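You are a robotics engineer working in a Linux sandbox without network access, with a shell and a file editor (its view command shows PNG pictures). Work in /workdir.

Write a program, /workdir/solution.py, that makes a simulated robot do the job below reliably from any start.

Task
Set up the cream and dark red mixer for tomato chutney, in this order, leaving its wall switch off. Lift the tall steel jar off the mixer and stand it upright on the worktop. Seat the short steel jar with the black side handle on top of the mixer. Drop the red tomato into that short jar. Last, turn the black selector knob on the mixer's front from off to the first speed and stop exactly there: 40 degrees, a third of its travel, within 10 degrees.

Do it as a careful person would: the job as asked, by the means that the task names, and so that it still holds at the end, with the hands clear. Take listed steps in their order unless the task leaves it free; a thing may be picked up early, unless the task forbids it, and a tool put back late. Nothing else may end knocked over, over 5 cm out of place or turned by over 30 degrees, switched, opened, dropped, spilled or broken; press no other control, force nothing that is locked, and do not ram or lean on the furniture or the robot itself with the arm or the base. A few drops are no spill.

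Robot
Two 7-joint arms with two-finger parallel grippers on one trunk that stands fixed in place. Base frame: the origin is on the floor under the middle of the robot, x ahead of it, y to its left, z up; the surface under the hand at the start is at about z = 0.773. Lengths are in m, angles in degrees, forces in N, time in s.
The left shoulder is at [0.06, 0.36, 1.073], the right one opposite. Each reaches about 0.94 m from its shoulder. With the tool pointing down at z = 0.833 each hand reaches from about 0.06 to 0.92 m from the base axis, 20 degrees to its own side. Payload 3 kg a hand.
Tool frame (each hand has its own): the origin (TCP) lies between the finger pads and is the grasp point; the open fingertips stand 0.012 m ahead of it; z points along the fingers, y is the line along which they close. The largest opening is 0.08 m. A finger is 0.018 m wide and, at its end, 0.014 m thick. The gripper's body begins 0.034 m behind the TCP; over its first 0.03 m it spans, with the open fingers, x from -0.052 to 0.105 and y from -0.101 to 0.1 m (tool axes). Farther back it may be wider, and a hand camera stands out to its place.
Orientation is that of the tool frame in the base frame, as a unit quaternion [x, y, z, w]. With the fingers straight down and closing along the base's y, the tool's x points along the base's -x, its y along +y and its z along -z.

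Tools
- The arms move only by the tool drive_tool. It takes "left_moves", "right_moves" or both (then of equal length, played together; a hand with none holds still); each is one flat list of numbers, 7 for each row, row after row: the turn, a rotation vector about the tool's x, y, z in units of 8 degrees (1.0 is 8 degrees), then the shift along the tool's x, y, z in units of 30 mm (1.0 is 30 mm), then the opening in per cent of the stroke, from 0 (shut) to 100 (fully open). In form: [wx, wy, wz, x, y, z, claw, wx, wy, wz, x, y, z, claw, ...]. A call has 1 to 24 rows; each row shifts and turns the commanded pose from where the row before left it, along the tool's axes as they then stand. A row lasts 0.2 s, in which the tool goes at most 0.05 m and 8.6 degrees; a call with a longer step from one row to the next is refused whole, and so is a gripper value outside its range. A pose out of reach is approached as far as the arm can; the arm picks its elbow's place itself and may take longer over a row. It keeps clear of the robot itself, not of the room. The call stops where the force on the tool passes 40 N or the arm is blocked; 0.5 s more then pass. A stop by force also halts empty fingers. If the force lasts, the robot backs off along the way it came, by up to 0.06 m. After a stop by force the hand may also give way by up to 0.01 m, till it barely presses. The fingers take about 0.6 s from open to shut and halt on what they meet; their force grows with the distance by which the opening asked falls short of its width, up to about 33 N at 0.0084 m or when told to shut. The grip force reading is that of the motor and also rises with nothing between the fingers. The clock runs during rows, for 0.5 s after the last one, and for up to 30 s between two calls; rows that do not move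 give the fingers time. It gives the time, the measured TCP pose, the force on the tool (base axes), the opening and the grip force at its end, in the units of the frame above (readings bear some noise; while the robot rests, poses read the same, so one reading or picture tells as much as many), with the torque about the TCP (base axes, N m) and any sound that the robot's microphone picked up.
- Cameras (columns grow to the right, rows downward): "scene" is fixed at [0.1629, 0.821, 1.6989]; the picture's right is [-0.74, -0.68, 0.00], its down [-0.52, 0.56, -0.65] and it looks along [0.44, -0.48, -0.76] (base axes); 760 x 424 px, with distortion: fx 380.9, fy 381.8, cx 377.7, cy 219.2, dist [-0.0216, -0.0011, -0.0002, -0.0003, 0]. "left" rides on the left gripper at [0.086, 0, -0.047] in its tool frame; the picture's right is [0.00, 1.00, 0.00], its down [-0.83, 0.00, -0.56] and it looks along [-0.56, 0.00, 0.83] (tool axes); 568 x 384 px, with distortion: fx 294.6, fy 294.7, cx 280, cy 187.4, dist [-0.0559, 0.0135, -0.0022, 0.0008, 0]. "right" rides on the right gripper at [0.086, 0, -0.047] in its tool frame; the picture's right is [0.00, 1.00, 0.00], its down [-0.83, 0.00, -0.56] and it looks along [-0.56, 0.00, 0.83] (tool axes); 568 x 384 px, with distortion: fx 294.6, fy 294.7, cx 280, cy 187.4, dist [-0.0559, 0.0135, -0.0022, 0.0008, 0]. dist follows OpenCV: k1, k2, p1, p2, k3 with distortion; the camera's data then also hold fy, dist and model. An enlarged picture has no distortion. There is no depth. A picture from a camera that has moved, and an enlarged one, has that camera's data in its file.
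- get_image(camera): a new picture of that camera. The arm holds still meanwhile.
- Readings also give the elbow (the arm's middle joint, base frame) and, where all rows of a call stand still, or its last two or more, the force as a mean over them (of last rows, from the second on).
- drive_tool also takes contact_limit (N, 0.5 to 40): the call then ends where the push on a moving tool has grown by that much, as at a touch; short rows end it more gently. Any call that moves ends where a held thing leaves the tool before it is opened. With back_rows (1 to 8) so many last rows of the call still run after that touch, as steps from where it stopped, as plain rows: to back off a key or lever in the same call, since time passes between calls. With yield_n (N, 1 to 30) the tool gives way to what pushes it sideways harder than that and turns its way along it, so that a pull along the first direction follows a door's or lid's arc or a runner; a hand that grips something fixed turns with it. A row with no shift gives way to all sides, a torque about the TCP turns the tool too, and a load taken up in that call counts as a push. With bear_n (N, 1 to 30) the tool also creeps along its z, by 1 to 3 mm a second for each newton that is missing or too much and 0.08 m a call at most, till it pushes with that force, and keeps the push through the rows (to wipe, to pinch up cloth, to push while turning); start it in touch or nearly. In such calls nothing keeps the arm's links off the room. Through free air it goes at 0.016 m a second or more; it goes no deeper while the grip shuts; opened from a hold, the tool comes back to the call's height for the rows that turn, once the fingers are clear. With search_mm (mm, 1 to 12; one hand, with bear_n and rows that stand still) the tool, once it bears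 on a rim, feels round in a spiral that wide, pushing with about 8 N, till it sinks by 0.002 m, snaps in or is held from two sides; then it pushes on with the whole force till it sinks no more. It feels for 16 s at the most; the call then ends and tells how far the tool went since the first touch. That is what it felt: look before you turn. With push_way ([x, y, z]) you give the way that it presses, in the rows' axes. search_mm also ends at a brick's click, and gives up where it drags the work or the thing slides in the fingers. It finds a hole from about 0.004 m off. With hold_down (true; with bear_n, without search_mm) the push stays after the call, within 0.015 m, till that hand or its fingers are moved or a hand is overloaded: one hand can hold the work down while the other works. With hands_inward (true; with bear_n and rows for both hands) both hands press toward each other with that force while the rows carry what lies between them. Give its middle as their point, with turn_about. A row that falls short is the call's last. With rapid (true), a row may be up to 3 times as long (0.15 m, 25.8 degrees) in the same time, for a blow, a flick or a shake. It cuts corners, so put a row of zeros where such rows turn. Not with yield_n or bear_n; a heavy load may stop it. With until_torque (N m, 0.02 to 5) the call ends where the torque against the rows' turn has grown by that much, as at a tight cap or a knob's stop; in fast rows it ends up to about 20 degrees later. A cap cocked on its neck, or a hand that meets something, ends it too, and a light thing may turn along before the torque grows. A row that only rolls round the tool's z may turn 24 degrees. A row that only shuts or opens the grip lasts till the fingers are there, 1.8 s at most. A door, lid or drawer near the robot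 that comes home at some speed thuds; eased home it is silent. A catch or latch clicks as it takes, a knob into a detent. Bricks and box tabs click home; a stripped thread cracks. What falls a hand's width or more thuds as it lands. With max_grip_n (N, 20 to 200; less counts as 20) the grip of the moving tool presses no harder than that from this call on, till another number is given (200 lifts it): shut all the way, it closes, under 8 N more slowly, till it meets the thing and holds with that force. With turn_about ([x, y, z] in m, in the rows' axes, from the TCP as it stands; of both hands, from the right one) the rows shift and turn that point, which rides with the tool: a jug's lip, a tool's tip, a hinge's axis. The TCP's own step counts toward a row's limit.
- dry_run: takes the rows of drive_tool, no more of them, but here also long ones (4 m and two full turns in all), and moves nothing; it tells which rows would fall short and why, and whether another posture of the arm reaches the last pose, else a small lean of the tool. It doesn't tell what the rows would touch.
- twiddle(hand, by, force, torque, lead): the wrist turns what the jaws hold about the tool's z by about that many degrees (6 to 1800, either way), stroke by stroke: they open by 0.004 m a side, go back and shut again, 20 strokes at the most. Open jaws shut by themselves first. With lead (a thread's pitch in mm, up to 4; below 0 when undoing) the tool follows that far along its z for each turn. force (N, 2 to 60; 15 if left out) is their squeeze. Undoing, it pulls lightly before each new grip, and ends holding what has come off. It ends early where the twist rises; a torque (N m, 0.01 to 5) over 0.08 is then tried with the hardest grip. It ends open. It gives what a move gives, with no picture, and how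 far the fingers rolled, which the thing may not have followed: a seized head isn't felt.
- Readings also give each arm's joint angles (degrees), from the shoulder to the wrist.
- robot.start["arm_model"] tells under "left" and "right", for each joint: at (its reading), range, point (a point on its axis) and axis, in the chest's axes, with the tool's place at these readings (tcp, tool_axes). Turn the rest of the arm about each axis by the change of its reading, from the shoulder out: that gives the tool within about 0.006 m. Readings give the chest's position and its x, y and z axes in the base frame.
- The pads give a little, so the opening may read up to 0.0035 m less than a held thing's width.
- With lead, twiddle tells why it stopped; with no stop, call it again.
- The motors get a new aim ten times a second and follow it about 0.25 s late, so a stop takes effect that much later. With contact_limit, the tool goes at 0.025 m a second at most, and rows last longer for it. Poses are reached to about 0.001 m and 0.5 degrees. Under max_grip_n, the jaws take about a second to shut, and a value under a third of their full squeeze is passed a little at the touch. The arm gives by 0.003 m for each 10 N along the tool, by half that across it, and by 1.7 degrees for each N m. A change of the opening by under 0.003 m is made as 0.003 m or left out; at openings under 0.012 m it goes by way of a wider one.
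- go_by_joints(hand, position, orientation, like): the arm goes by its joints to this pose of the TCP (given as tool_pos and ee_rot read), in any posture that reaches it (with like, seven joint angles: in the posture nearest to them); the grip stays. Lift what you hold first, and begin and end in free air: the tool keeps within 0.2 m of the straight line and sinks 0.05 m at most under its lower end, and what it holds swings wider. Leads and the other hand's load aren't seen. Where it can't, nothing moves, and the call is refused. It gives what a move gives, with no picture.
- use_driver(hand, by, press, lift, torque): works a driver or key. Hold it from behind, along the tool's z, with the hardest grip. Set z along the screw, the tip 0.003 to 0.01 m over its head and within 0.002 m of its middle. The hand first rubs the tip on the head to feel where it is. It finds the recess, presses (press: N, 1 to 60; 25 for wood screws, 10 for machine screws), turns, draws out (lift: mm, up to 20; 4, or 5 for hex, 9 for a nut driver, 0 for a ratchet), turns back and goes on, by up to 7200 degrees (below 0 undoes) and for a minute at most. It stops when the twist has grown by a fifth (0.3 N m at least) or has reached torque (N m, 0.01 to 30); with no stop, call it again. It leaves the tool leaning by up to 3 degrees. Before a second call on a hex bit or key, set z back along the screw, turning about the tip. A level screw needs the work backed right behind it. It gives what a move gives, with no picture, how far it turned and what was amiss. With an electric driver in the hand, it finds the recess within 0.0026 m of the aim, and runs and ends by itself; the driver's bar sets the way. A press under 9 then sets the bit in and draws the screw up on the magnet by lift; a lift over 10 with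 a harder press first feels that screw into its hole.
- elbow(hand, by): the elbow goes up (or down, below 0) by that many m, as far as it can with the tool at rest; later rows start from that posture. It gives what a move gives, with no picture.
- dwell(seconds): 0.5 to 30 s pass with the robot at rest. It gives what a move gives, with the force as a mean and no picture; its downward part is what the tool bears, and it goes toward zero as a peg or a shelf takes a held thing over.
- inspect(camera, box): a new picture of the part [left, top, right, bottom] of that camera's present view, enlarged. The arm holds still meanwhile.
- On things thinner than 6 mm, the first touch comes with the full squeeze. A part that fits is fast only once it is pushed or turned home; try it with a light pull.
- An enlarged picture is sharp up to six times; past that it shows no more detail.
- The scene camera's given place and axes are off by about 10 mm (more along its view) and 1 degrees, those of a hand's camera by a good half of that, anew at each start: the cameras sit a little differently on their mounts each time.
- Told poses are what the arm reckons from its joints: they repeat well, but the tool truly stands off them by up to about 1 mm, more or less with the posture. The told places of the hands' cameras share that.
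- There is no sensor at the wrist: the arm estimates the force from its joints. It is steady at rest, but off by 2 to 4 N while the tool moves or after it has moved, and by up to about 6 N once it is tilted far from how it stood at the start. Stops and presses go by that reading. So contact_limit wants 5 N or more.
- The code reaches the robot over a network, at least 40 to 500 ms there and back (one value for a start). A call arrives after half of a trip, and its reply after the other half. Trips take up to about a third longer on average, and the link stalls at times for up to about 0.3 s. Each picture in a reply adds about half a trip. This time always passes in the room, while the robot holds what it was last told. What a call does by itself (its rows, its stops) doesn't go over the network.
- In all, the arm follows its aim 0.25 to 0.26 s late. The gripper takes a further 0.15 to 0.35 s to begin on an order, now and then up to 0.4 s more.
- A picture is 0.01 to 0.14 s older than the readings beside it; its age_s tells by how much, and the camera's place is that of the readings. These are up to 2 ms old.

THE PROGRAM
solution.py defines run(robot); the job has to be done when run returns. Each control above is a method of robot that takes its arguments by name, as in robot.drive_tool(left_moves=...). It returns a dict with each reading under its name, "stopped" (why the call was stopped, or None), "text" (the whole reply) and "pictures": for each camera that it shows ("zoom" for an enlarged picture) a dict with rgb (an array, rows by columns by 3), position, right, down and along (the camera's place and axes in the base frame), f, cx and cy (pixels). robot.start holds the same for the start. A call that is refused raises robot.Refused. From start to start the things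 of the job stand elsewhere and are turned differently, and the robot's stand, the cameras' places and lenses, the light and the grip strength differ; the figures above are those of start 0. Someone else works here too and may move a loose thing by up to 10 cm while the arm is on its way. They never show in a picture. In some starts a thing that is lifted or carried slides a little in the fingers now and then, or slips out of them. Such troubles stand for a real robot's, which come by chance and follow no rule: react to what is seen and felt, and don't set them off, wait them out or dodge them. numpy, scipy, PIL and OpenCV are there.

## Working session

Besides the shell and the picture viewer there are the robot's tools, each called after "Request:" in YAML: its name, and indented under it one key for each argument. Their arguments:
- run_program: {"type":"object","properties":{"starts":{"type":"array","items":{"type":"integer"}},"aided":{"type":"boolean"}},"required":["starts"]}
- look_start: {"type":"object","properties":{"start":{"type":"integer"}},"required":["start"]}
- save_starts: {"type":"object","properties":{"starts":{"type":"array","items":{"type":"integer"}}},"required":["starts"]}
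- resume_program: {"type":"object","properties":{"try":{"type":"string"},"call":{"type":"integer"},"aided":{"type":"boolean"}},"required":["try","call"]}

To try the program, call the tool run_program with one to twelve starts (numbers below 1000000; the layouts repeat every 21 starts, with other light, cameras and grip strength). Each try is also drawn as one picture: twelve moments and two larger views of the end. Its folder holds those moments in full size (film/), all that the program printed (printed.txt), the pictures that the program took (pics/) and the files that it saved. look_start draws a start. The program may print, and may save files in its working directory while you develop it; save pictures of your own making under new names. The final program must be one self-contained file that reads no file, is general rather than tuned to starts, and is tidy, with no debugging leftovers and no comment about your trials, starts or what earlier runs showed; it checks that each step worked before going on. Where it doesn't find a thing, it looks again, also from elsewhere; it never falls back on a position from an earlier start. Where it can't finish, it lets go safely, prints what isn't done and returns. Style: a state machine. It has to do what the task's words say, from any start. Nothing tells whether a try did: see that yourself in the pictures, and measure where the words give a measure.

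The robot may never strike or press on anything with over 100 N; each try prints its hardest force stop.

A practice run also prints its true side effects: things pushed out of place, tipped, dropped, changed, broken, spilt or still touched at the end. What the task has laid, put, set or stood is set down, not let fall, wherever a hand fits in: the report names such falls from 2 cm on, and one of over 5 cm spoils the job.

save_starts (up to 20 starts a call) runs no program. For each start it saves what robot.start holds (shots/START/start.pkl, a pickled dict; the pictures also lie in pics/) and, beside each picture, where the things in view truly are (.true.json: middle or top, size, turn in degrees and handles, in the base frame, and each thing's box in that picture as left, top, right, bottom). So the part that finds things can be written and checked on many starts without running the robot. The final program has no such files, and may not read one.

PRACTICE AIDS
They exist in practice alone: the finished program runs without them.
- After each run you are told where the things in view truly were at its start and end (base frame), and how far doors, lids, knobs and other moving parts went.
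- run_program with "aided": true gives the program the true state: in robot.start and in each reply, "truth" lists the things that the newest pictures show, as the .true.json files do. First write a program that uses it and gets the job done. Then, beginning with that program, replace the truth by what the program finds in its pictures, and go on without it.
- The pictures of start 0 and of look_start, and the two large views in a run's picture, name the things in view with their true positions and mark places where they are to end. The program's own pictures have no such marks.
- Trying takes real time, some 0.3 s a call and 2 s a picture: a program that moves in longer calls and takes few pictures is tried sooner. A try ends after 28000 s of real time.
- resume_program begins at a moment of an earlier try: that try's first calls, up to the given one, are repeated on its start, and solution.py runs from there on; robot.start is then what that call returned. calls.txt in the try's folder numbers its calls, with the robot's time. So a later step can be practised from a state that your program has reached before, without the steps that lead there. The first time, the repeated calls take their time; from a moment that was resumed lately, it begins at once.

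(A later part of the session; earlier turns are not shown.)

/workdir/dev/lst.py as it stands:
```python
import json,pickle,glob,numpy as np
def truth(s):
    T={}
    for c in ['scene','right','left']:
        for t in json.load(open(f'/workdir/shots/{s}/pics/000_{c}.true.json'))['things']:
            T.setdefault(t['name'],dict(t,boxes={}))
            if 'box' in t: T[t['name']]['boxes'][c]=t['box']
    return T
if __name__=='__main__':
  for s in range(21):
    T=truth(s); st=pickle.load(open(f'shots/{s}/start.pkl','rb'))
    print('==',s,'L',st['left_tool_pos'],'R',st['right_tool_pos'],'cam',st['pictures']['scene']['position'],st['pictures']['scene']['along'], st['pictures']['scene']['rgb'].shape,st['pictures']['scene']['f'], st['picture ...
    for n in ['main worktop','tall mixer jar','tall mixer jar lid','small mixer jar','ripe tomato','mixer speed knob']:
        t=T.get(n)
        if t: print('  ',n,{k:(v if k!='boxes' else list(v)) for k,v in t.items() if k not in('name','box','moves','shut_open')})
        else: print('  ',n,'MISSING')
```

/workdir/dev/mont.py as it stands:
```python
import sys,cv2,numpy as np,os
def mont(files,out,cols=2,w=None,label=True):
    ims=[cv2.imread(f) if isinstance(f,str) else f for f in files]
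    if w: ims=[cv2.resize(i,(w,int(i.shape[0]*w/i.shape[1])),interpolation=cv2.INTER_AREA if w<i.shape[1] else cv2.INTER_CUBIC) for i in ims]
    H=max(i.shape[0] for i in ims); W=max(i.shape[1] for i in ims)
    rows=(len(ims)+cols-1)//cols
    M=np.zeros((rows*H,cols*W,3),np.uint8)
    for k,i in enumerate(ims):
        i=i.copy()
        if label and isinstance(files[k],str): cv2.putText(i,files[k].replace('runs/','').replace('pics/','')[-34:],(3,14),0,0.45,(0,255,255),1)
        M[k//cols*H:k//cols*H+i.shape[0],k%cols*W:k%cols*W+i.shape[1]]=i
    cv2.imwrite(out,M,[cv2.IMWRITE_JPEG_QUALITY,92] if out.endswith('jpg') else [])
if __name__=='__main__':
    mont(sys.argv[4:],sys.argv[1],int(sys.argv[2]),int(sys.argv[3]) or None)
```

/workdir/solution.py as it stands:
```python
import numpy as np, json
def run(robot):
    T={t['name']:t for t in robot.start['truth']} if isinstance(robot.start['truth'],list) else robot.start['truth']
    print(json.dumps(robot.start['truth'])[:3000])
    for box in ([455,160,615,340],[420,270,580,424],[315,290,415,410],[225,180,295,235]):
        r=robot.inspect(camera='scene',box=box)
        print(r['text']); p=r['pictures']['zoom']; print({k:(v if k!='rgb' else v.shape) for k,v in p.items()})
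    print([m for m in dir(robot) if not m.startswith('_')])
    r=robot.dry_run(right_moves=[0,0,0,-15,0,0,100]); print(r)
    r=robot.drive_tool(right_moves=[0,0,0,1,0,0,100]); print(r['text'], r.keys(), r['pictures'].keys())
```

View /workdir/view/a.jpg

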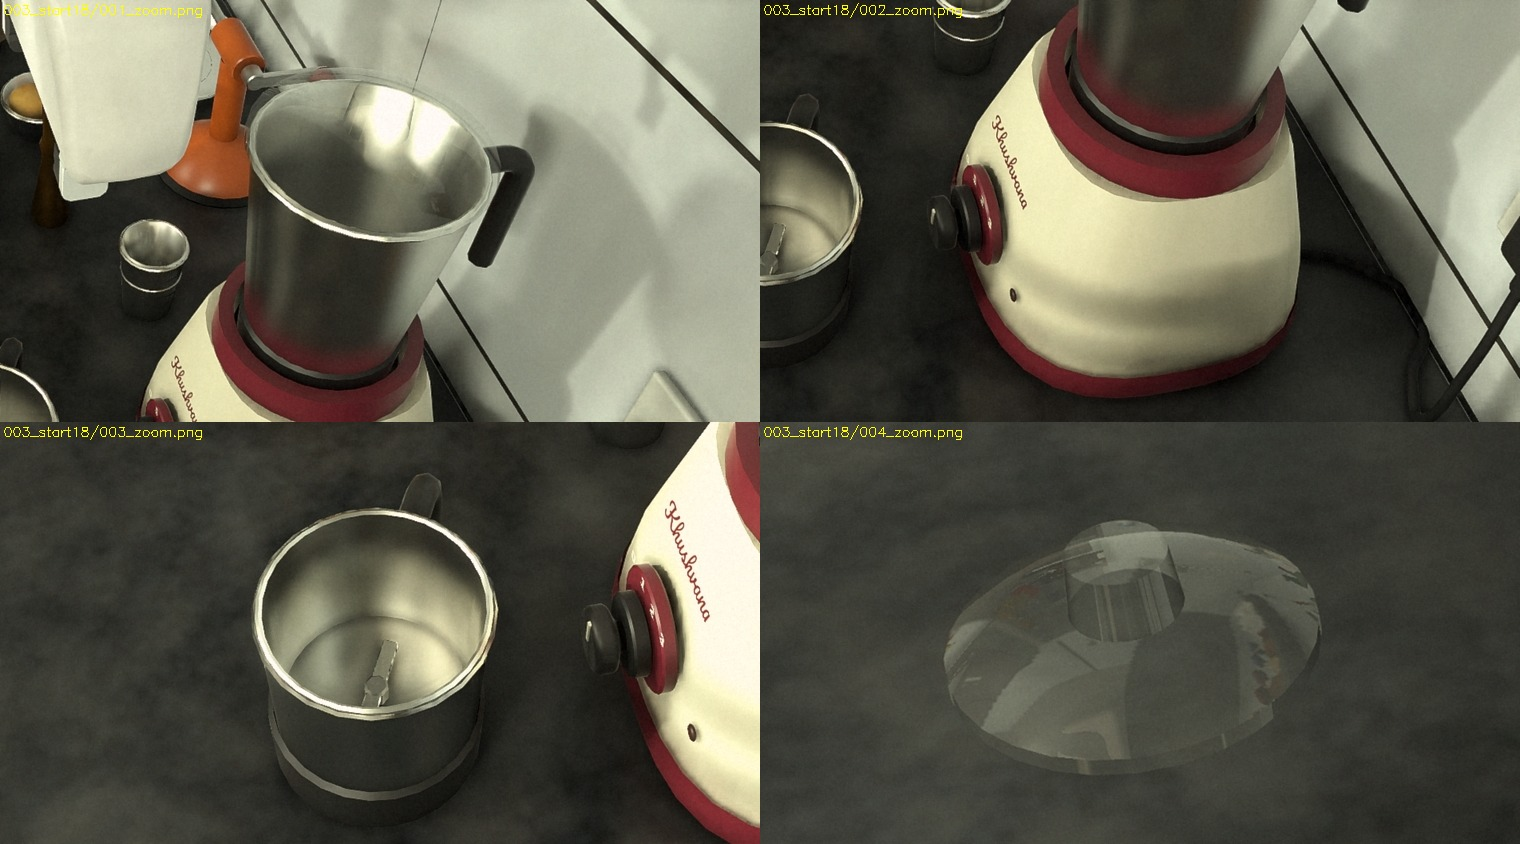

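View /workdir/runs/003_start18/film.png

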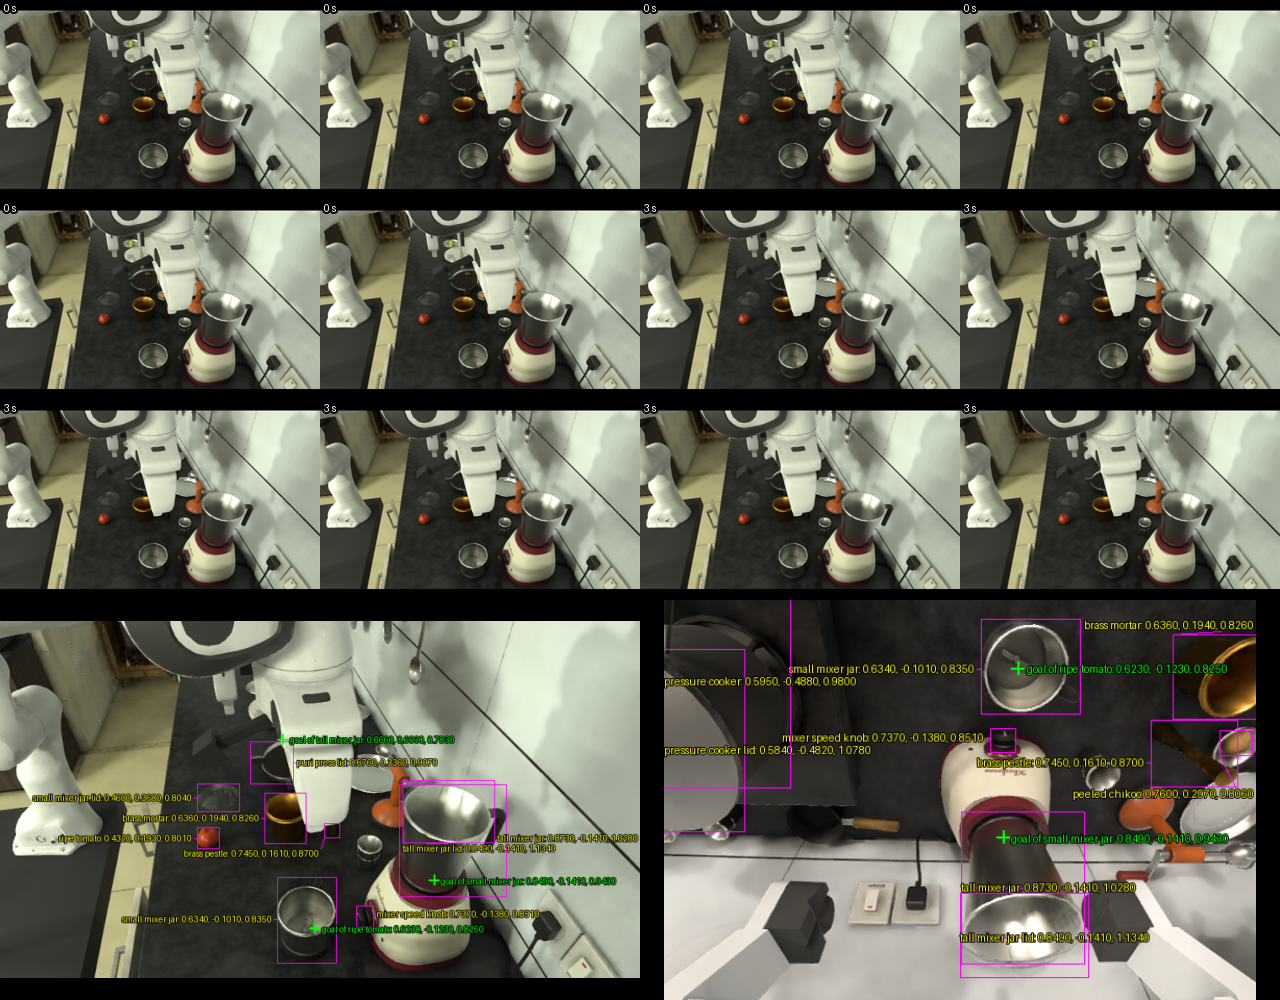

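```bash
cd /workdir && cat > dev/lib0.py <<'E'
import numpy as np, json, pickle, cv2
from scipy.spatial.transform import Rotation as Rot
np.set_printoptions(precision=4,suppress=True,linewidth=200)
def rz(a): return Rot.from_euler('z',a,degrees=True).as_matrix()
def ry(a): return Rot.from_euler('y',a,degrees=True).as_matrix()
def rx(a): return Rot.from_euler('x',a,degrees=True).as_matrix()
DOWN=np.diag([-1.,1,-1])
def att(head,pitch,roll=0):
    return rz(head)@ry(pitch-90)@DOWN@rz(roll)
class Bot:
    def __init__(s,robot):
        s.r=robot; s.last=robot.start; s.grip={h:100*s.last[h+'_width']/0.08 for h in('left','right')}
        for h in s.grip:
            s.grip[h]=0 if s.last[h+'_grip_force']>5 else min(100,s.grip[h])
        s.T={}; s.note(robot.start)
        s.cmd={h:s.pose(h) for h in ('left','right')}
    def note(s,r):
        if 'left_tool_pos' in r: s.last=r
        for t in r.get('truth',[]): s.T[t['name']]=t
        return r
    def pose(s,h): return np.array(s.last[h+'_tool_pos']),Rot.from_quat(s.last[h+'_ee_rot']).as_matrix()
    def show(s,h,tag=''):
        r=s.last; p,R=s.pose(h)
        extra=[l for l in r['text'].split('\n') if not l.startswith(('left_','right_','time','chest')) and 'joints allow' not in l]
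        print(tag,'t',r['time'],'p',p,'err',(p-s.cmd[h][0])*1000,np.degrees(Rot.from_matrix(s.cmd[h][1].T@R).as_rotvec()).round(1),'F',r[h+'_force'],'T',r[h+'_torque'],'w',r[h+'_width'],'g',r[h+'_grip_force'],'q',r[h+'_joint angles'],r['stopped'],extra)
    def rows(s,h,way,step=0.04,turn=7):
        p,R=s.cmd[h]; out=[]
        for P,Q in way:
            P=p if P is None else np.array(P,float); Q=R if Q is None else Q
            w=Rot.from_matrix(R.T@Q).as_rotvec()
            n=int(max(1,np.ceil(np.linalg.norm(P-p)/step),np.ceil(np.degrees(np.linalg.norm(w))/turn)))
            d=(P-p)/n
            for i in range(n):
                out.append([*(np.degrees(w/n)/8),*(R.T@d/0.03),s.grip[h]])
                R=R@Rot.from_rotvec(w/n).as_matrix(); p=p+d
        return out,(p,R)
    def go(s,h,*way,step=0.04,turn=7,tag='go',**kw):
        rows,end=s.rows(h,way,step,turn)
        for i in range(0,len(rows),24):
            r=s.note(s.r.drive_tool(**{h+'_moves':[float(x) for row in rows[i:i+24] for x in row]},**kw))
            if r['stopped']: break
        s.cmd[h]=end
        s.show(h,tag)
        if r['stopped']: s.cmd[h]=s.pose(h)
        return r
    def jaw(s,h,w,n=3,**kw):
        s.grip[h]=w/0.08*100
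        r=s.note(s.r.drive_tool(**{h+'_moves':[0,0,0,0,0,0,s.grip[h]]*n},**kw)); s.show(h,'jaw'); return r
    def joints(s,h,p,R,like=None):
        kw={} if like is None else {'like':[float(x) for x in like]}
        r=s.note(s.r.go_by_joints(hand=h,position=[float(x) for x in p],orientation=Rot.from_matrix(R).as_quat().tolist(),**kw)); s.cmd[h]=(np.array(p,float),R); s.show(h,'joints'); return r
    def pic(s,c): return s.note(s.r.get_image(camera=c))['pictures'][c]
    def zoom(s,c,cam,P,rad):
        u=proj(cam,np.array([P]))[0]; d=(np.array(P)-cam['position'])@cam['along']; k=rad*cam['f']/d
        H,W=cam['rgb'].shape[:2]
        box=[max(0,u[0]-k),max(0,u[1]-k),min(W,u[0]+k),min(H,u[1]+k)]
        try: return s.note(s.r.inspect(camera=c,box=[int(round(x)) for x in box]))['pictures']['zoom']
        except s.r.Refused as e: print('refused',e)
    def mixer(s):
        j=s.T['tall mixer jar']; k=s.T['mixer speed knob']
        w=np.array(s.T['main worktop']['top']); c=np.array(k['pivot']); d=w-c
        yaw=np.degrees(np.arctan2(d[1],d[0])-np.arctan2(0.8,-0.1))
        o=c-rz(yaw)@[-0.1,0,0.068]
        return o,yaw
def proj(cam,P):
    d=np.asarray(P,float)-cam['position']; z=d@cam['along']; x=d@cam['right']/z; y=d@cam['down']/z
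    if 'dist' in cam:
        k1,k2,p1,p2,k3=cam['dist']; r=x*x+y*y; g=1+r*(k1+r*(k2+r*k3))
        x,y=x*g+2*p1*x*y+p2*(r+2*x*x),y*g+p1*(r+2*y*y)+2*p2*x*y
    return np.stack([cam['cx']+cam['f']*x,cam['cy']+cam.get('fy',cam['f'])*y],-1)
E
cat > dev/e1.py <<'E'
def run(robot):
    b=Bot(robot); o,yaw=b.mixer(); M=lambda *v:o+rz(yaw)@np.array(v); print(o,yaw)
    h='right'; sc=robot.start['pictures']['scene']
    b.go('left',([0.3,0.45,1.25],None))
    b.zoom('scene',sc,M(0.02,0,0.27),0.12)
    b.zoom('scene',sc,M(-0.02,0,0.09),0.12)
    b.go(h,(M(-0.3,0,0.42),att(yaw,90,-80)))
    b.go(h,(M(-0.3,0,0.42),att(yaw,90,-180)))
    b.go(h,(M(-0.2,0,0.37),att(yaw,20,-180)))
    b.pic('scene')
    c=b.pic(h); b.zoom(h,c,M(0,0,0.34),0.07)
    b.go(h,(M(-0.17,0,0.13),att(yaw,35,-180)))
    c=b.pic(h); b.zoom(h,c,M(-0.115,0,0.068),0.035)
    b.pic('scene'); b.zoom('scene',sc,M(-0.25,0,0.2),0.2)
    b.go(h,(M(-0.3,0,0.42),att(yaw,80,-180)))
    b.go(h,(M(-0.3,0,0.42),att(yaw,80,-90)),(M(-0.2,0,0.42),att(yaw,45,0)))
    c=b.pic(h); b.zoom(h,c,M(0,0,0.34),0.07)
    b.zoom('scene',sc,M(-0.3,0,0.45),0.2)
    b.go(h,(M(-0.17,0,0.12),att(yaw,55,0)))
    c=b.pic(h); b.zoom(h,c,M(-0.115,0,0.068),0.035)
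    b.zoom('scene',sc,M(-0.25,0,0.2),0.2)
E
cat dev/lib0.py dev/e1.py > solution.py
```

```text
(no output)
```

Request:
run_program:
  starts: [4]
  aided: true

```text
start 4: the program ran to its end; ended at 31 s after 24 calls; force stops 0; side effects: none; picture: runs/004_start4/film.png
truly, at the start (base frame, m): tall mixer jar middle [0.91, -0.352, 1.018], turned 0.0 degrees; main worktop top [0.683, 0.447, 0.773], turned 0.0 degrees; small mixer jar middle [0.472, -0.108, 0.826], turned 104.0 degrees; mixer jar seat top [0.885, -0.352, 0.933], turned 0.0 degrees; ripe tomato middle [0.464, -0.418, 0.791], turned -169.0 degrees; mixer speed knob middle [0.774, -0.353, 0.841], turned to 0.0 degrees (shut 0.0, open 120.0); puri press lid middle [0.701, 0.12, 0.897], turned to 110.0 degrees (shut 0.0, open 110.0); tall mixer jar lid middle [0.885, -0.352, 1.125], turned 0.0 degrees; pressure cooker lid middle [0.63, -0.7, 1.069], turned 150.0 degrees; brass mortar middle [0.664, -0.023, 0.816], turned 0.0 degrees; small mixer jar lid middle [0.484, 0.146, 0.794], turned 0.0 degrees; pressure cooker middle [0.64, -0.706, 0.97], turned 150.0 degrees
truly, at the end (base frame, m): tall mixer jar middle [0.91, -0.352, 1.018], turned 0.0 degrees; main worktop top [0.683, 0.447, 0.773], turned 0.0 degrees; small mixer jar middle [0.472, -0.108, 0.826], turned 104.0 degrees; mixer jar seat top [0.885, -0.352, 0.933], turned 0.0 degrees; ripe tomato middle [0.464, -0.418, 0.791], turned -169.0 degrees; mixer speed knob middle [0.774, -0.353, 0.841], turned to 0.0 degrees (shut 0.0, open 120.0); tall mixer jar lid middle [0.885, -0.352, 1.125], turned 0.0 degrees; mixer grinder middle [0.885, -0.352, 0.864], turned -90.0 degrees; peppercorn cup middle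 [0.836, -0.173, 0.811], turned 6.0 degrees; pressure cooker lid middle [0.63, -0.7, 1.069], turned 150.0 degrees; mixer grinder plug middle [1.044, -0.492, 0.948], turned -90.0 degrees; brass pestle middle [0.774, -0.053, 0.861], turned 0.0 degrees; pressure cooker middle [0.64, -0.706, 0.97], turned 150.0 degrees; mixer wall switch middle [1.038, -0.572, 0.953], turned to -11.0 degrees (shut -11.0, open 11.0); brass mortar middle [0.664, -0.023, 0.816], turned 0.0 degrees; mixer grinder cord middle [1.025, -0.448, 0.809]
truly, parts that move: mixer speed knob turns from 0 (shut) to 120 (open) degrees: 0 at the start, 0 to 0 on the way, 0 at the end; puri press lid turns from 0 (shut) to 110 (open) degrees: 110 at the start, 110 to 110 on the way, 110 at the end; mixer wall switch turns from -11 (shut) to 11 (open) degrees: -11 at the start, -11 to -11 on the way, -11 at the end
[ 0.885  -0.3528  0.773 ] 0.14099209809419197
go t 3.7 p [0.3013 0.4501 1.2494] err [ 1.3  0.1 -0.6] [0. 0. 0.] F [1.0, -0.8, 0.7] T [0.06, 0.13, -0.21] w 0.0799 g 0.1 q [10.0, -56.3, -16.0, 135.5, -13.5, 99.4, -1.3] None []
go t 7.1 p [ 0.5853 -0.3529  1.1922] err [ 0.2994  0.5922 -0.8   ] [-0.1  0.2 -0.2] F [1.1, -1.6, 1.4] T [0.09, -0.08, 0.15] w 0.0799 g 0.1 q [5.5, -6.7, -4.4, 108.4, -0.7, 78.4, -79.0] None []
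go t 10.7 p [ 0.5851 -0.3533  1.1925] err [ 0.0994  0.1922 -0.5   ] [-0.1  0.1 -0.3] F [1.3, 0.4, 2.3] T [0.0, 0.08, 0.24] w 0.0799 g 0.1 q [10.1, -7.0, -8.8, 108.7, -1.2, 78.1, -178.8] None []
go t 13.4 p [ 0.6848 -0.3525  1.144 ] err [-0.2003  0.7461  1.    ] [ 0.1 -0.1 -0.1] F [-4.5, 0.3, 3.7] T [0.0, 0.3, 0.04] w 0.0799 g 0.1 q [-19.3, 3.3, 21.2, 138.9, 3.8, -32.0, -183.8] None []
go t 15.8 p [ 0.6918 -0.3528  1.0996] err [-23.2002   0.3723 196.6   ] [-0.  11.5 -0.1] F [-3.1, 0.2, 2.9] T [-0.13, 0.17, 0.16] w 0.0799 g 0.1 q [7.6, 7.8, -7.0, 138.4, 0.3, -32.7, -179.2] None ['right hand out of reach, approached as far as the arm can: row 2 (row 2: joint 6 at its end (1 is at the shoulder); short by 0.025 m and 1.0 degrees)']
go t 19.4 p [ 0.5073 -0.3535  1.3567] err [-77.7006  -0.0078 163.7   ] [-0.1 11.3  0. ] F [-0.9, 0.5, 1.3] T [-0.06, -0.11, -0.09] w 0.0799 g 0.1 q [-8.6, -29.3, 6.6, 112.0, 4.0, 75.7, -182.5] None []
go t 26.8 p [ 0.605  -0.3537  1.3771] err [-80.0003  -0.4539 184.1   ] [  0.1 -11.2  -0. ] F [-2.9, 2.8, 4.4] T [-0.2, 0.31, -0.15] w 0.0799 g 0.1 q [-42.8, -33.3, 34.8, 122.4, 40.1, 32.7, -26.6] None []
go t 30.3 p [ 0.6938 -0.3521  1.0889] err [-21.2002   1.0723 195.9   ] [ -0.  -11.5  -0.3] F [-1.9, -0.4, 2.2] T [-0.01, 0.04, 0.05] w 0.0799 g 0.1 q [-54.0, 4.8, 50.2, 131.1, -34.7, -0.7, 28.9] None []
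refused -26 is not a number from 0 to 384
```

```bash
cd /workdir && ls runs/004_start4/pics/*.png; P=runs/004_start4/pics; python3 dev/mont.py view/a.jpg 3 0 $(ls $P/*.png | grep -v 000_ | head -12)
```

```text
runs/004_start4/pics/000_left.png
runs/004_start4/pics/000_right.png
runs/004_start4/pics/000_scene.png
runs/004_start4/pics/002_zoom.png
runs/004_start4/pics/003_zoom.png
runs/004_start4/pics/009_scene.png
runs/004_start4/pics/010_right.png
runs/004_start4/pics/011_zoom.png
runs/004_start4/pics/013_right.png
runs/004_start4/pics/014_zoom.png
runs/004_start4/pics/015_scene.png
runs/004_start4/pics/016_zoom.png
runs/004_start4/pics/021_right.png
runs/004_start4/pics/022_zoom.png
runs/004_start4/pics/023_zoom.png
runs/004_start4/pics/025_right.png
runs/004_start4/pics/026_zoom.png
```

View /workdir/view/a.jpg

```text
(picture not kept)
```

```bash
cd /workdir && sed -i "s/        if r\['stopped'\]: s.cmd\[h\]=s.pose(h)/        if r['stopped'] or 'out of reach' in r['text']: s.cmd[h]=s.pose(h)/" dev/lib0.py && cat > dev/e2.py <<'E'
def run(robot):
    b=Bot(robot); o,yaw=b.mixer(); M=lambda *v:o+rz(yaw)@np.array(v); print(o,yaw)
    h='right'; sc=robot.start['pictures']['scene']
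    def st():
        b.zoom('scene',sc,M(0,0,0.32),0.14)
        for n in ('tall mixer jar','tall mixer jar lid'): print('   ',b.T[n])
    b.go('left',([0.3,0.45,1.25],None))
    b.go(h,(M(-0.3,0,0.42),att(yaw,90,-80)),(M(-0.25,0,0.42),att(yaw,70,-180)))
    b.go(h,(M(-0.05,0,0.42),att(yaw,45,-180)))
    b.jaw(h,0.06)
    b.go(h,(M(0,0,0.40),None))
    b.go(h,(M(0,0,0.35),None),step=0.003,contact_limit=6)
    st(); b.pic(h)
    p,R=b.pose(h); print('touch at',rz(-yaw)@(p-o))
    b.go(h,(p+[0,0,0.004],None))
    b.jaw(h,0,5)
    b.go(h,(p+[0,0,0.04],None),step=0.004)
    b.note(robot.dwell(seconds=1)); b.show(h)
    st(); b.pic(h)
E
cat dev/lib0.py dev/e2.py > solution.py
```

```text
(no output)
```

Request:
run_program:
  starts: [4]
  aided: true

```text
start 4: the program ran to its end; ended at 27 s after 15 calls; force stops 0; side effects: wet jar/cap is still touched; picture: runs/005_start4/film.png
truly, at the start (base frame, m): tall mixer jar middle [0.91, -0.352, 1.018], turned 0.0 degrees; main worktop top [0.683, 0.447, 0.773], turned 0.0 degrees; small mixer jar middle [0.472, -0.108, 0.826], turned 104.0 degrees; mixer jar seat top [0.885, -0.352, 0.933], turned 0.0 degrees; ripe tomato middle [0.464, -0.418, 0.791], turned -169.0 degrees; mixer speed knob middle [0.774, -0.353, 0.841], turned to 0.0 degrees (shut 0.0, open 120.0); puri press lid middle [0.701, 0.12, 0.897], turned to 110.0 degrees (shut 0.0, open 110.0); tall mixer jar lid middle [0.885, -0.352, 1.125], turned 0.0 degrees; pressure cooker lid middle [0.63, -0.7, 1.069], turned 150.0 degrees; brass mortar middle [0.664, -0.023, 0.816], turned 0.0 degrees; small mixer jar lid middle [0.484, 0.146, 0.794], turned 0.0 degrees; pressure cooker middle [0.64, -0.706, 0.97], turned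 150.0 degrees
truly, at the end (base frame, m): tall mixer jar middle [0.91, -0.353, 1.053], turned 0.0 degrees; main worktop top [0.683, 0.447, 0.773], turned 0.0 degrees; small mixer jar middle [0.472, -0.108, 0.826], turned 104.0 degrees; mixer jar seat top [0.885, -0.352, 0.933], turned 0.0 degrees; ripe tomato middle [0.464, -0.418, 0.791], turned -169.0 degrees; mixer speed knob middle [0.774, -0.353, 0.841], turned to 0.0 degrees (shut 0.0, open 120.0); tall mixer jar lid middle [0.886, -0.353, 1.16], turned 0.0 degrees; mixer coupler middle [0.885, -0.352, 0.937], turned to 0.0 degrees (shut 0.0, open 360.0); mixer grinder plug middle [1.044, -0.492, 0.948], turned -90.0 degrees; mixer grinder middle [0.885, -0.352, 0.864], turned -90.0 degrees; mixer wall switch middle [1.038, -0.572, 0.953], turned to -11.0 degrees (shut -11.0, open 11.0); mixer grinder cord middle [1.025, -0.448, 0.809]; peppercorn cup middle [0.836, -0.173, 0.811], turned 6.0 degrees; pressure cooker lid middle [0.63, -0.7, 1.069], turned 150.0 degrees
truly, parts that move: mixer speed knob turns from 0 (shut) to 120 (open) degrees: 0 at the start, 0 to 0 on the way, 0 at the end; puri press lid turns from 0 (shut) to 110 (open) degrees: 110 at the start, 110 to 110 on the way, 110 at the end; mixer wall switch turns from -11 (shut) to 11 (open) degrees: -11 at the start, -11 to -11 on the way, -11 at the end; coconut scraper crank turns from 0 (shut) to 360 (open) degrees: -0.4 at the start, -0.4 to -0.4 on the way, -0.4 at the end; mixer coupler turns from 0 (shut) to 360 (open) degrees: 0 at the start, 0 to 0 on the way, 0 at the end
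, -3.0, 52.2, -177.4] None []
go t 12.0 p [ 0.8351 -0.3529  1.1929] err [ 0.1002 -0.023  -0.1   ] [0. 0. 0.] F [-2.1, 2.9, 1.4] T [-0.49, 0.04, -0.27] w 0.0799 g 0.0 q [8.6, 19.0, -9.0, 93.4, 5.7, 22.9, -183.3] None []
jaw t 14.3 p [ 0.8351 -0.3528  1.193 ] err [ 0.1002  0.077  -0.    ] [ 0.2  0.  -0. ] F [-0.6, 2.4, 2.0] T [-0.27, 0.21, -0.2] w 0.0599 g 0.2 q [8.6, 19.0, -9.0, 93.4, 5.7, 22.9, -183.3] None []
go t 15.5 p [ 0.8852 -0.3524  1.1733] err [0.2003 0.3539 0.3   ] [ 0.1 -0.1  0. ] F [-1.1, 1.5, 2.0] T [-0.17, -0.03, 0.01] w 0.0599 g 0.1 q [6.5, 29.6, -7.5, 80.0, 6.6, 25.7, -183.5] None []
go t 19.1 p [ 0.8849 -0.353   1.1366] err [-0.0997 -0.2461 13.6   ] [ 0.1  0.  -0.1] F [-1.5, 0.5, 3.1] T [-0.07, 0.21, -0.06] w 0.0599 g 0.0 q [5.8, 30.9, -6.4, 83.4, 6.5, 20.9, -183.7] stopped in row 15 (right hand): the force on the tool changed by as much as was asked; the commanded pose now lies on the row's line, as far along as the tool got ["stopped in row 15 (right hand): the force on the tool changed by as much as was asked; the commanded pose now lies on the row's line, as far along as the tool got"]
    {'name': 'tall mixer jar', 'centre': [0.91, -0.352, 1.018], 'size': [0.181, 0.126, 0.17], 'yaw': 0.0, 'tilt': 0, 'foot_top_z': [0.933, 1.104]}
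    {'name': 'tall mixer jar lid', 'centre': [0.885, -0.352, 1.125], 'size': [0.14, 0.14, 0.042], 'yaw': 0.0, 'tilt': 0, 'foot_top_z': [1.104, 1.146]}
touch at [-0.0001 -0.0002  0.3636]
go t 20.3 p [ 0.8852 -0.3529  1.1402] err [ 0.3  0.1 -0.4] [-0.   0.   0.1] F [-0.3, -0.1, 0.0] T [-0.19, -0.06, -0.06] w 0.0599 g 0.1 q [5.8, 30.7, -6.4, 83.1, 6.4, 21.4, -183.6] None []
jaw t 22.5 p [ 0.8851 -0.3527  1.1403] err [ 0.2  0.3 -0.3] [0. 0. 0.] F [-0.5, -0.1, -0.1] T [-0.18, -0.06, -0.03] w 0.0335 g 43.2 q [5.8, 30.7, -6.5, 83.1, 6.4, 21.4, -183.5] None []
go t 25.1 p [ 0.8855 -0.3533  1.1755] err [ 0.6 -0.3 -1.1] [ 0.1 -0.1  0. ] F [-3.2, 0.0, -3.9] T [-0.05, 0.04, -0.25] w 0.0335 g 42.7 q [5.6, 29.6, -6.4, 79.6, 5.5, 26.1, -182.8] None []
 t 26.7 p [ 0.8855 -0.3532  1.1753] err [ 0.6 -0.2 -1.3] [ 0.1 -0.1  0. ] F [-3.2, 0.0, -3.8] T [-0.06, 0.06, -0.25] w 0.0335 g 42.9 q [5.6, 29.6, -6.4, 79.6, 5.5, 26.1, -182.8] None []
    {'name': 'tall mixer jar', 'centre': [0.91, -0.353, 1.053], 'size': [0.181, 0.126, 0.17], 'yaw': 0.0, 'tilt': 0, 'foot_top_z': [0.968, 1.139]}
    {'name': 'tall mixer jar lid', 'centre': [0.886, -0.353, 1.16], 'size': [0.14, 0.14, 0.042], 'yaw': 0.0, 'tilt': 0, 'foot_top_z': [1.138, 1.181]}
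```

```bash
cd /workdir && P=runs/005_start4/pics; python3 dev/mont.py view/a.jpg 2 640 $(ls $P/*.png | grep -v 000_ | head -12)
```

```text
(no output)
```

View /workdir/view/a.jpg

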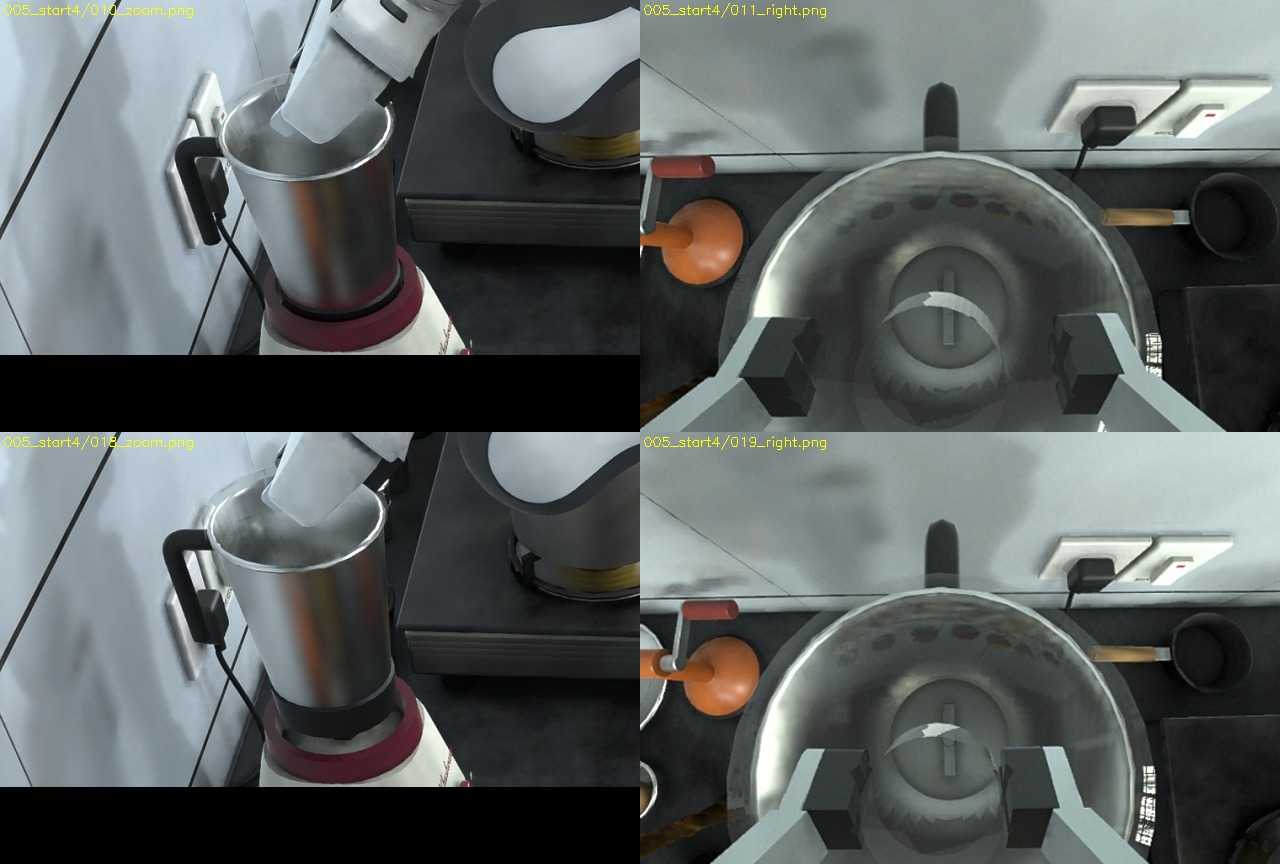

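```bash
cd /workdir && cat > dev/kin.py <<'E'
import sys; sys.path.insert(0,'/workdir/dev')
from lib0 import *
from lst import truth
class Kin:
    def __init__(s,st,h):
        m=st['arm_model'][h]; C=np.array(st['chest axes']).T; c=np.array(st['chest position'])
        s.at=np.radians(m['at']); s.lo,s.hi=np.radians(m['range']).T
        s.pt=np.array(m['point'])@C.T+c; s.ax=np.array(m['axis'])@C.T; s.ax/=np.linalg.norm(s.ax,axis=1)[:,None]
        s.tcp=C@m['tcp']+c; s.R0=C@np.array(m['tool_axes']).T; s.side=1 if h=='left' else -1
    def fk(s,q):
        Rs=Rot.from_rotvec(s.ax*(q-s.at)[:,None]).as_matrix()
        R=np.eye(3);t=np.zeros(3);P=[];A=[]
        for i in range(7):
            P.append(R@s.pt[i]+t);A.append(R@s.ax[i])
            t=t+R@(s.pt[i]-Rs[i]@s.pt[i]);R=R@Rs[i]
        return R@s.tcp+t,R@s.R0,np.array(P),np.array(A)
    def ik(s,p,head,pitch,roll):
        Rg=att(head,pitch,roll); d=p-s.pt[0]; b=np.degrees(np.arctan2(d[1],d[0]))
        q0=np.radians([-s.side*b,20,0,100,0,50,-s.side*(roll+b-head)]); q=q0.copy()
        for it in range(60):
            x,R,P,A=s.fk(q); e=np.r_[p-x,0.2*Rot.from_matrix(Rg@R.T).as_rotvec()]
            J=np.vstack([np.cross(A,x-P).T,0.2*A.T]); Ji=J.T@np.linalg.inv(J@J.T+1e-4*np.eye(6))
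            n=np.zeros(7); n[2]=-0.3*q[2]; n[4]=-0.1*q[4]
            dq=Ji@e+((np.eye(7)-Ji@J)@n if it<40 else 0)
            q=np.clip(q+dq*min(1,0.3/np.abs(dq).max()),s.lo,s.hi)
        return np.degrees(q),np.linalg.norm(e)
def layout(s):
    T=truth(s); j=T['tall mixer jar']; c=np.array(j['centre'])
    if 'main worktop' in T:
        d=np.array(T['main worktop']['top'])-c; yaw=np.degrees(np.arctan2(d[1],d[0])-np.arctan2(0.8,-0.2245))
    else: yaw=j['yaw']
    o=c-rz(yaw)@[0.0245,0,0.2452]
    sj=T['small mixer jar']; p=np.array(sj['centre'])-rz(sj['yaw'])@[0.0245,0,0.0525]
    return o,yaw,p,sj['yaw'],np.array(T['ripe tomato']['centre'])
if __name__=='__main__':
  np.set_printoptions(precision=0)
  for s in range(21):
    st=pickle.load(open(f'shots/{s}/start.pkl','rb')); o,yaw,sj,sy,tom=layout(s); M=lambda *v:o+rz(yaw)@np.array(v)
    for h in ('right','left'):
        K=Kin(st,h); D=lambda p:np.linalg.norm((p-K.pt[0])[:2]); B=lambda p:np.degrees(np.arctan2(*(p-K.pt[0])[1::-1]))
        if D(o)>0.92: continue
        def rng(p,head,roll):
            ok=[a for a in range(20,95,5) for q,e in [K.ik(p,head,a,roll)] if e<1e-3 and q[3]>42 and q[5]>-28]
            return (min(ok),max(ok)) if ok else None
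        print(s,h,'D %.3f sj %.2f tom %.2f'%(D(o),D(sj),D(tom)),'rel head %.0f'%(B(o)-yaw),'lid',rng(M(0,0,0.41),B(o),180*K.side),'seat',rng(M(0,0,0.30),B(o),180*K.side),'sj',rng(sj+[0,0,0.095],B(sj),180*K.side),'tom',rng(tom,B(tom),0),'knob',rng(M(-0.121,0,0.068),yaw,0))
E
python3 dev/kin.py
```

```text
0 right D 0.828 sj 0.62 tom 0.61 rel head 14 lid (20, 65) seat (20, 75) sj (50, 90) tom (55, 90) knob (40, 90)
0 left D 0.889 sj 0.76 tom 0.46 rel head -36 lid (20, 45) seat (20, 55) sj (35, 90) tom (65, 90) knob (20, 90)
1 right D 0.808 sj 0.55 tom 0.43 rel head 24 lid (20, 70) seat (20, 80) sj (55, 90) tom (70, 90) knob (30, 90)
1 left D 0.873 sj 0.52 tom 0.58 rel head -27 lid (20, 50) seat (20, 60) sj (55, 90) tom (55, 90) knob (20, 90)
2 right D 0.733 sj 0.62 tom 0.49 rel head 18 lid (20, 85) seat (25, 90) sj (50, 90) tom (65, 90) knob (45, 90)
2 left D 0.900 sj 0.43 tom 0.64 rel head -33 lid (20, 40) seat (20, 50) sj (60, 90) tom (50, 90) knob (20, 85)
3 right D 0.792 sj 0.54 tom 0.32 rel head 14 lid (20, 70) seat (20, 80) sj (55, 90) tom (80, 90) knob (45, 90)
4 right D 0.825 sj 0.48 tom 0.41 rel head 0 lid (20, 65) seat (20, 75) sj (60, 90) tom (70, 90) knob (45, 90)
5 right D 0.762 sj 0.48 tom 0.36 rel head 3 lid (20, 80) seat (25, 90) sj (60, 90) tom (75, 90) knob (50, 90)
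6 right D 0.835 sj 0.56 tom 0.60 rel head 17 lid (20, 60) seat (20, 70) sj (50, 90) tom (55, 90) knob (40, 90)
6 left D 0.878 sj 0.72 tom 0.34 rel head -32 lid (20, 50) seat (20, 60) sj (40, 90) tom (75, 90) knob (20, 90)
7 right D 0.844 sj 0.48 tom 0.48 rel head 4 lid (20, 60) seat (20, 70) sj (55, 90) tom (65, 90) knob (40, 90)
8 right D 0.742 sj 0.51 tom 0.23 rel head 13 lid (20, 85) seat (25, 90) sj (55, 90) tom None knob (50, 90)
9 right D 0.891 sj 0.78 tom 0.75 rel head 24 lid (20, 45) seat (20, 55) sj (35, 90) tom (40, 90) knob (20, 90)
9 left D 0.825 sj 0.56 tom 0.34 rel head -25 lid (20, 65) seat (20, 75) sj (50, 90) tom (75, 90) knob (20, 90)
10 right D 0.729 sj 0.35 tom 0.51 rel head 7 lid (20, 90) seat (25, 90) sj (80, 90) tom (60, 90) knob (50, 90)
11 right D 0.824 sj 0.50 tom 0.34 rel head -3 lid (20, 65) seat (20, 75) sj (55, 90) tom (75, 90) knob (45, 90)
12 right D 0.867 sj 0.61 tom 0.47 rel head 12 lid (20, 50) seat (20, 60) sj (50, 90) tom (65, 90) knob (40, 90)
13 right D 0.749 sj 0.51 tom 0.38 rel head 0 lid (20, 80) seat (25, 90) sj (55, 90) tom (70, 90) knob (50, 90)
14 right D 0.772 sj 0.56 tom 0.62 rel head 19 lid (20, 75) seat (25, 85) sj (55, 90) tom (55, 90) knob (45, 90)
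14 left D 0.913 sj 0.66 tom 0.38 rel head -31 lid (20, 35) seat (20, 45) sj (45, 90) tom (70, 90) knob (20, 85)
15 right D 0.907 sj 0.73 tom 0.85 rel head 24 lid (20, 35) seat (20, 45) sj (40, 90) tom (25, 70) knob (20, 90)
15 left D 0.873 sj 0.60 tom 0.45 rel head -23 lid (20, 50) seat (20, 60) sj (50, 90) tom (65, 90) knob (20, 90)
16 right D 0.809 sj 0.57 tom 0.37 rel head 1 lid (20, 70) seat (20, 80) sj (55, 90) tom (70, 90) knob (45, 90)
17 right D 0.843 sj 0.57 tom 0.46 rel head 14 lid (20, 60) seat (20, 70) sj (50, 90) tom (65, 90) knob (40, 90)
17 left D 0.894 sj 0.45 tom 0.72 rel head -35 lid (20, 40) seat (20, 50) sj (60, 90) tom (45, 90) knob (20, 90)
18 right D 0.819 sj 0.61 tom 0.67 rel head 17 lid (20, 65) seat (20, 75) sj (50, 90) tom (50, 90) knob (40, 90)
19 right D 0.773 sj 0.56 tom 0.54 rel head 14 lid (20, 75) seat (25, 85) sj (55, 90) tom (60, 90) knob (45, 90)
20 right D 0.852 sj 0.55 tom 0.75 rel head 20 lid (20, 55) seat (20, 65) sj (50, 90) tom (40, 90) knob (35, 90)
20 left D 0.859 sj 0.63 tom 0.56 rel head -30 lid (20, 55) seat (20, 65) sj (45, 90) tom (60, 90) knob (20, 90)
```

```bash
cd /workdir && cat runs/005_start4/calls.txt | tail -4; cat > dev/e3.py <<'E'
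def run(robot):
    b=Bot(robot); o,yaw=np.array([0.8852,-0.3523,0.7733]),0.2; M=lambda *v:o+rz(yaw)@np.array(v)
    h='right'; sc=b.pic('scene'); Z=np.array([0,0,1.])
    def st(P,*names,rad=0.14):
        b.zoom('scene',sc,P,rad)
        for n in names: print('   ',b.T[n])
    b.go(h,(M(0,0,0.41),None),(M(-0.25,0.12,0.41),att(20,45,-180)),(M(-0.25,0.12,0.23),None),step=0.02)
    st(M(-0.25,0.12,0.15),'tall mixer jar')
    b.go(h,(M(-0.25,0.12,0.19),None),step=0.003,contact_limit=6)
    st(M(-0.25,0.12,0.15),'tall mixer jar')
    b.jaw(h,0.06); b.go(h,(M(-0.25,0.12,0.35),None))
    b.go(h,(M(-0.06,0,0.30),att(0,45,-180))); c=b.pic(h); b.zoom(h,c,M(0,0,0.17),0.08)
    sj=b.T['small mixer jar']; c=np.array(sj['centre'])-rz(sj['yaw'])@[0.0265,0,0.0525]; print(c)
    head=30; g=c+rz(head)@[0,-0.048,0]
    b.go(h,(M(-0.25,0.12,0.35),None),(g+0.33*Z,att(head,62,-180)))
    b.jaw(h,0.04)
    b.go(h,(g+0.14*Z,None)); cam=b.pic(h)
    b.go(h,(g+0.07*Z,None),step=0.003,contact_limit=6)
    st(g+0.1*Z,'small mixer jar',rad=0.1)
    p,R=b.pose(h); print('touch',p-c)
    b.go(h,(p+0.004*Z,None)); b.jaw(h,0,5); p,R=b.pose(h); gz=p[2]-c[2]
    st(g+0.1*Z,'small mixer jar',rad=0.1)
    b.go(h,(g+0.36*Z,None),step=0.02); b.pic(h)
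    st(g+0.33*Z,'small mixer jar',rad=0.1)
    b.go(h,(M(0,-0.048,0.36),att(0,62,-180)),(M(0,-0.048,0.20+gz),None),step=0.02); b.pic(h)
    st(M(0,0,0.23),'small mixer jar',rad=0.1)
    b.note(robot.dwell(seconds=10))
    st(M(0,0,0.23),'small mixer jar',rad=0.1)
E
cat dev/lib0.py dev/e3.py > solution.py
```

```text
12 25.1 s drive_tool
13 26.7 s dwell
14 26.8 s inspect
15 27.0 s get_image
```

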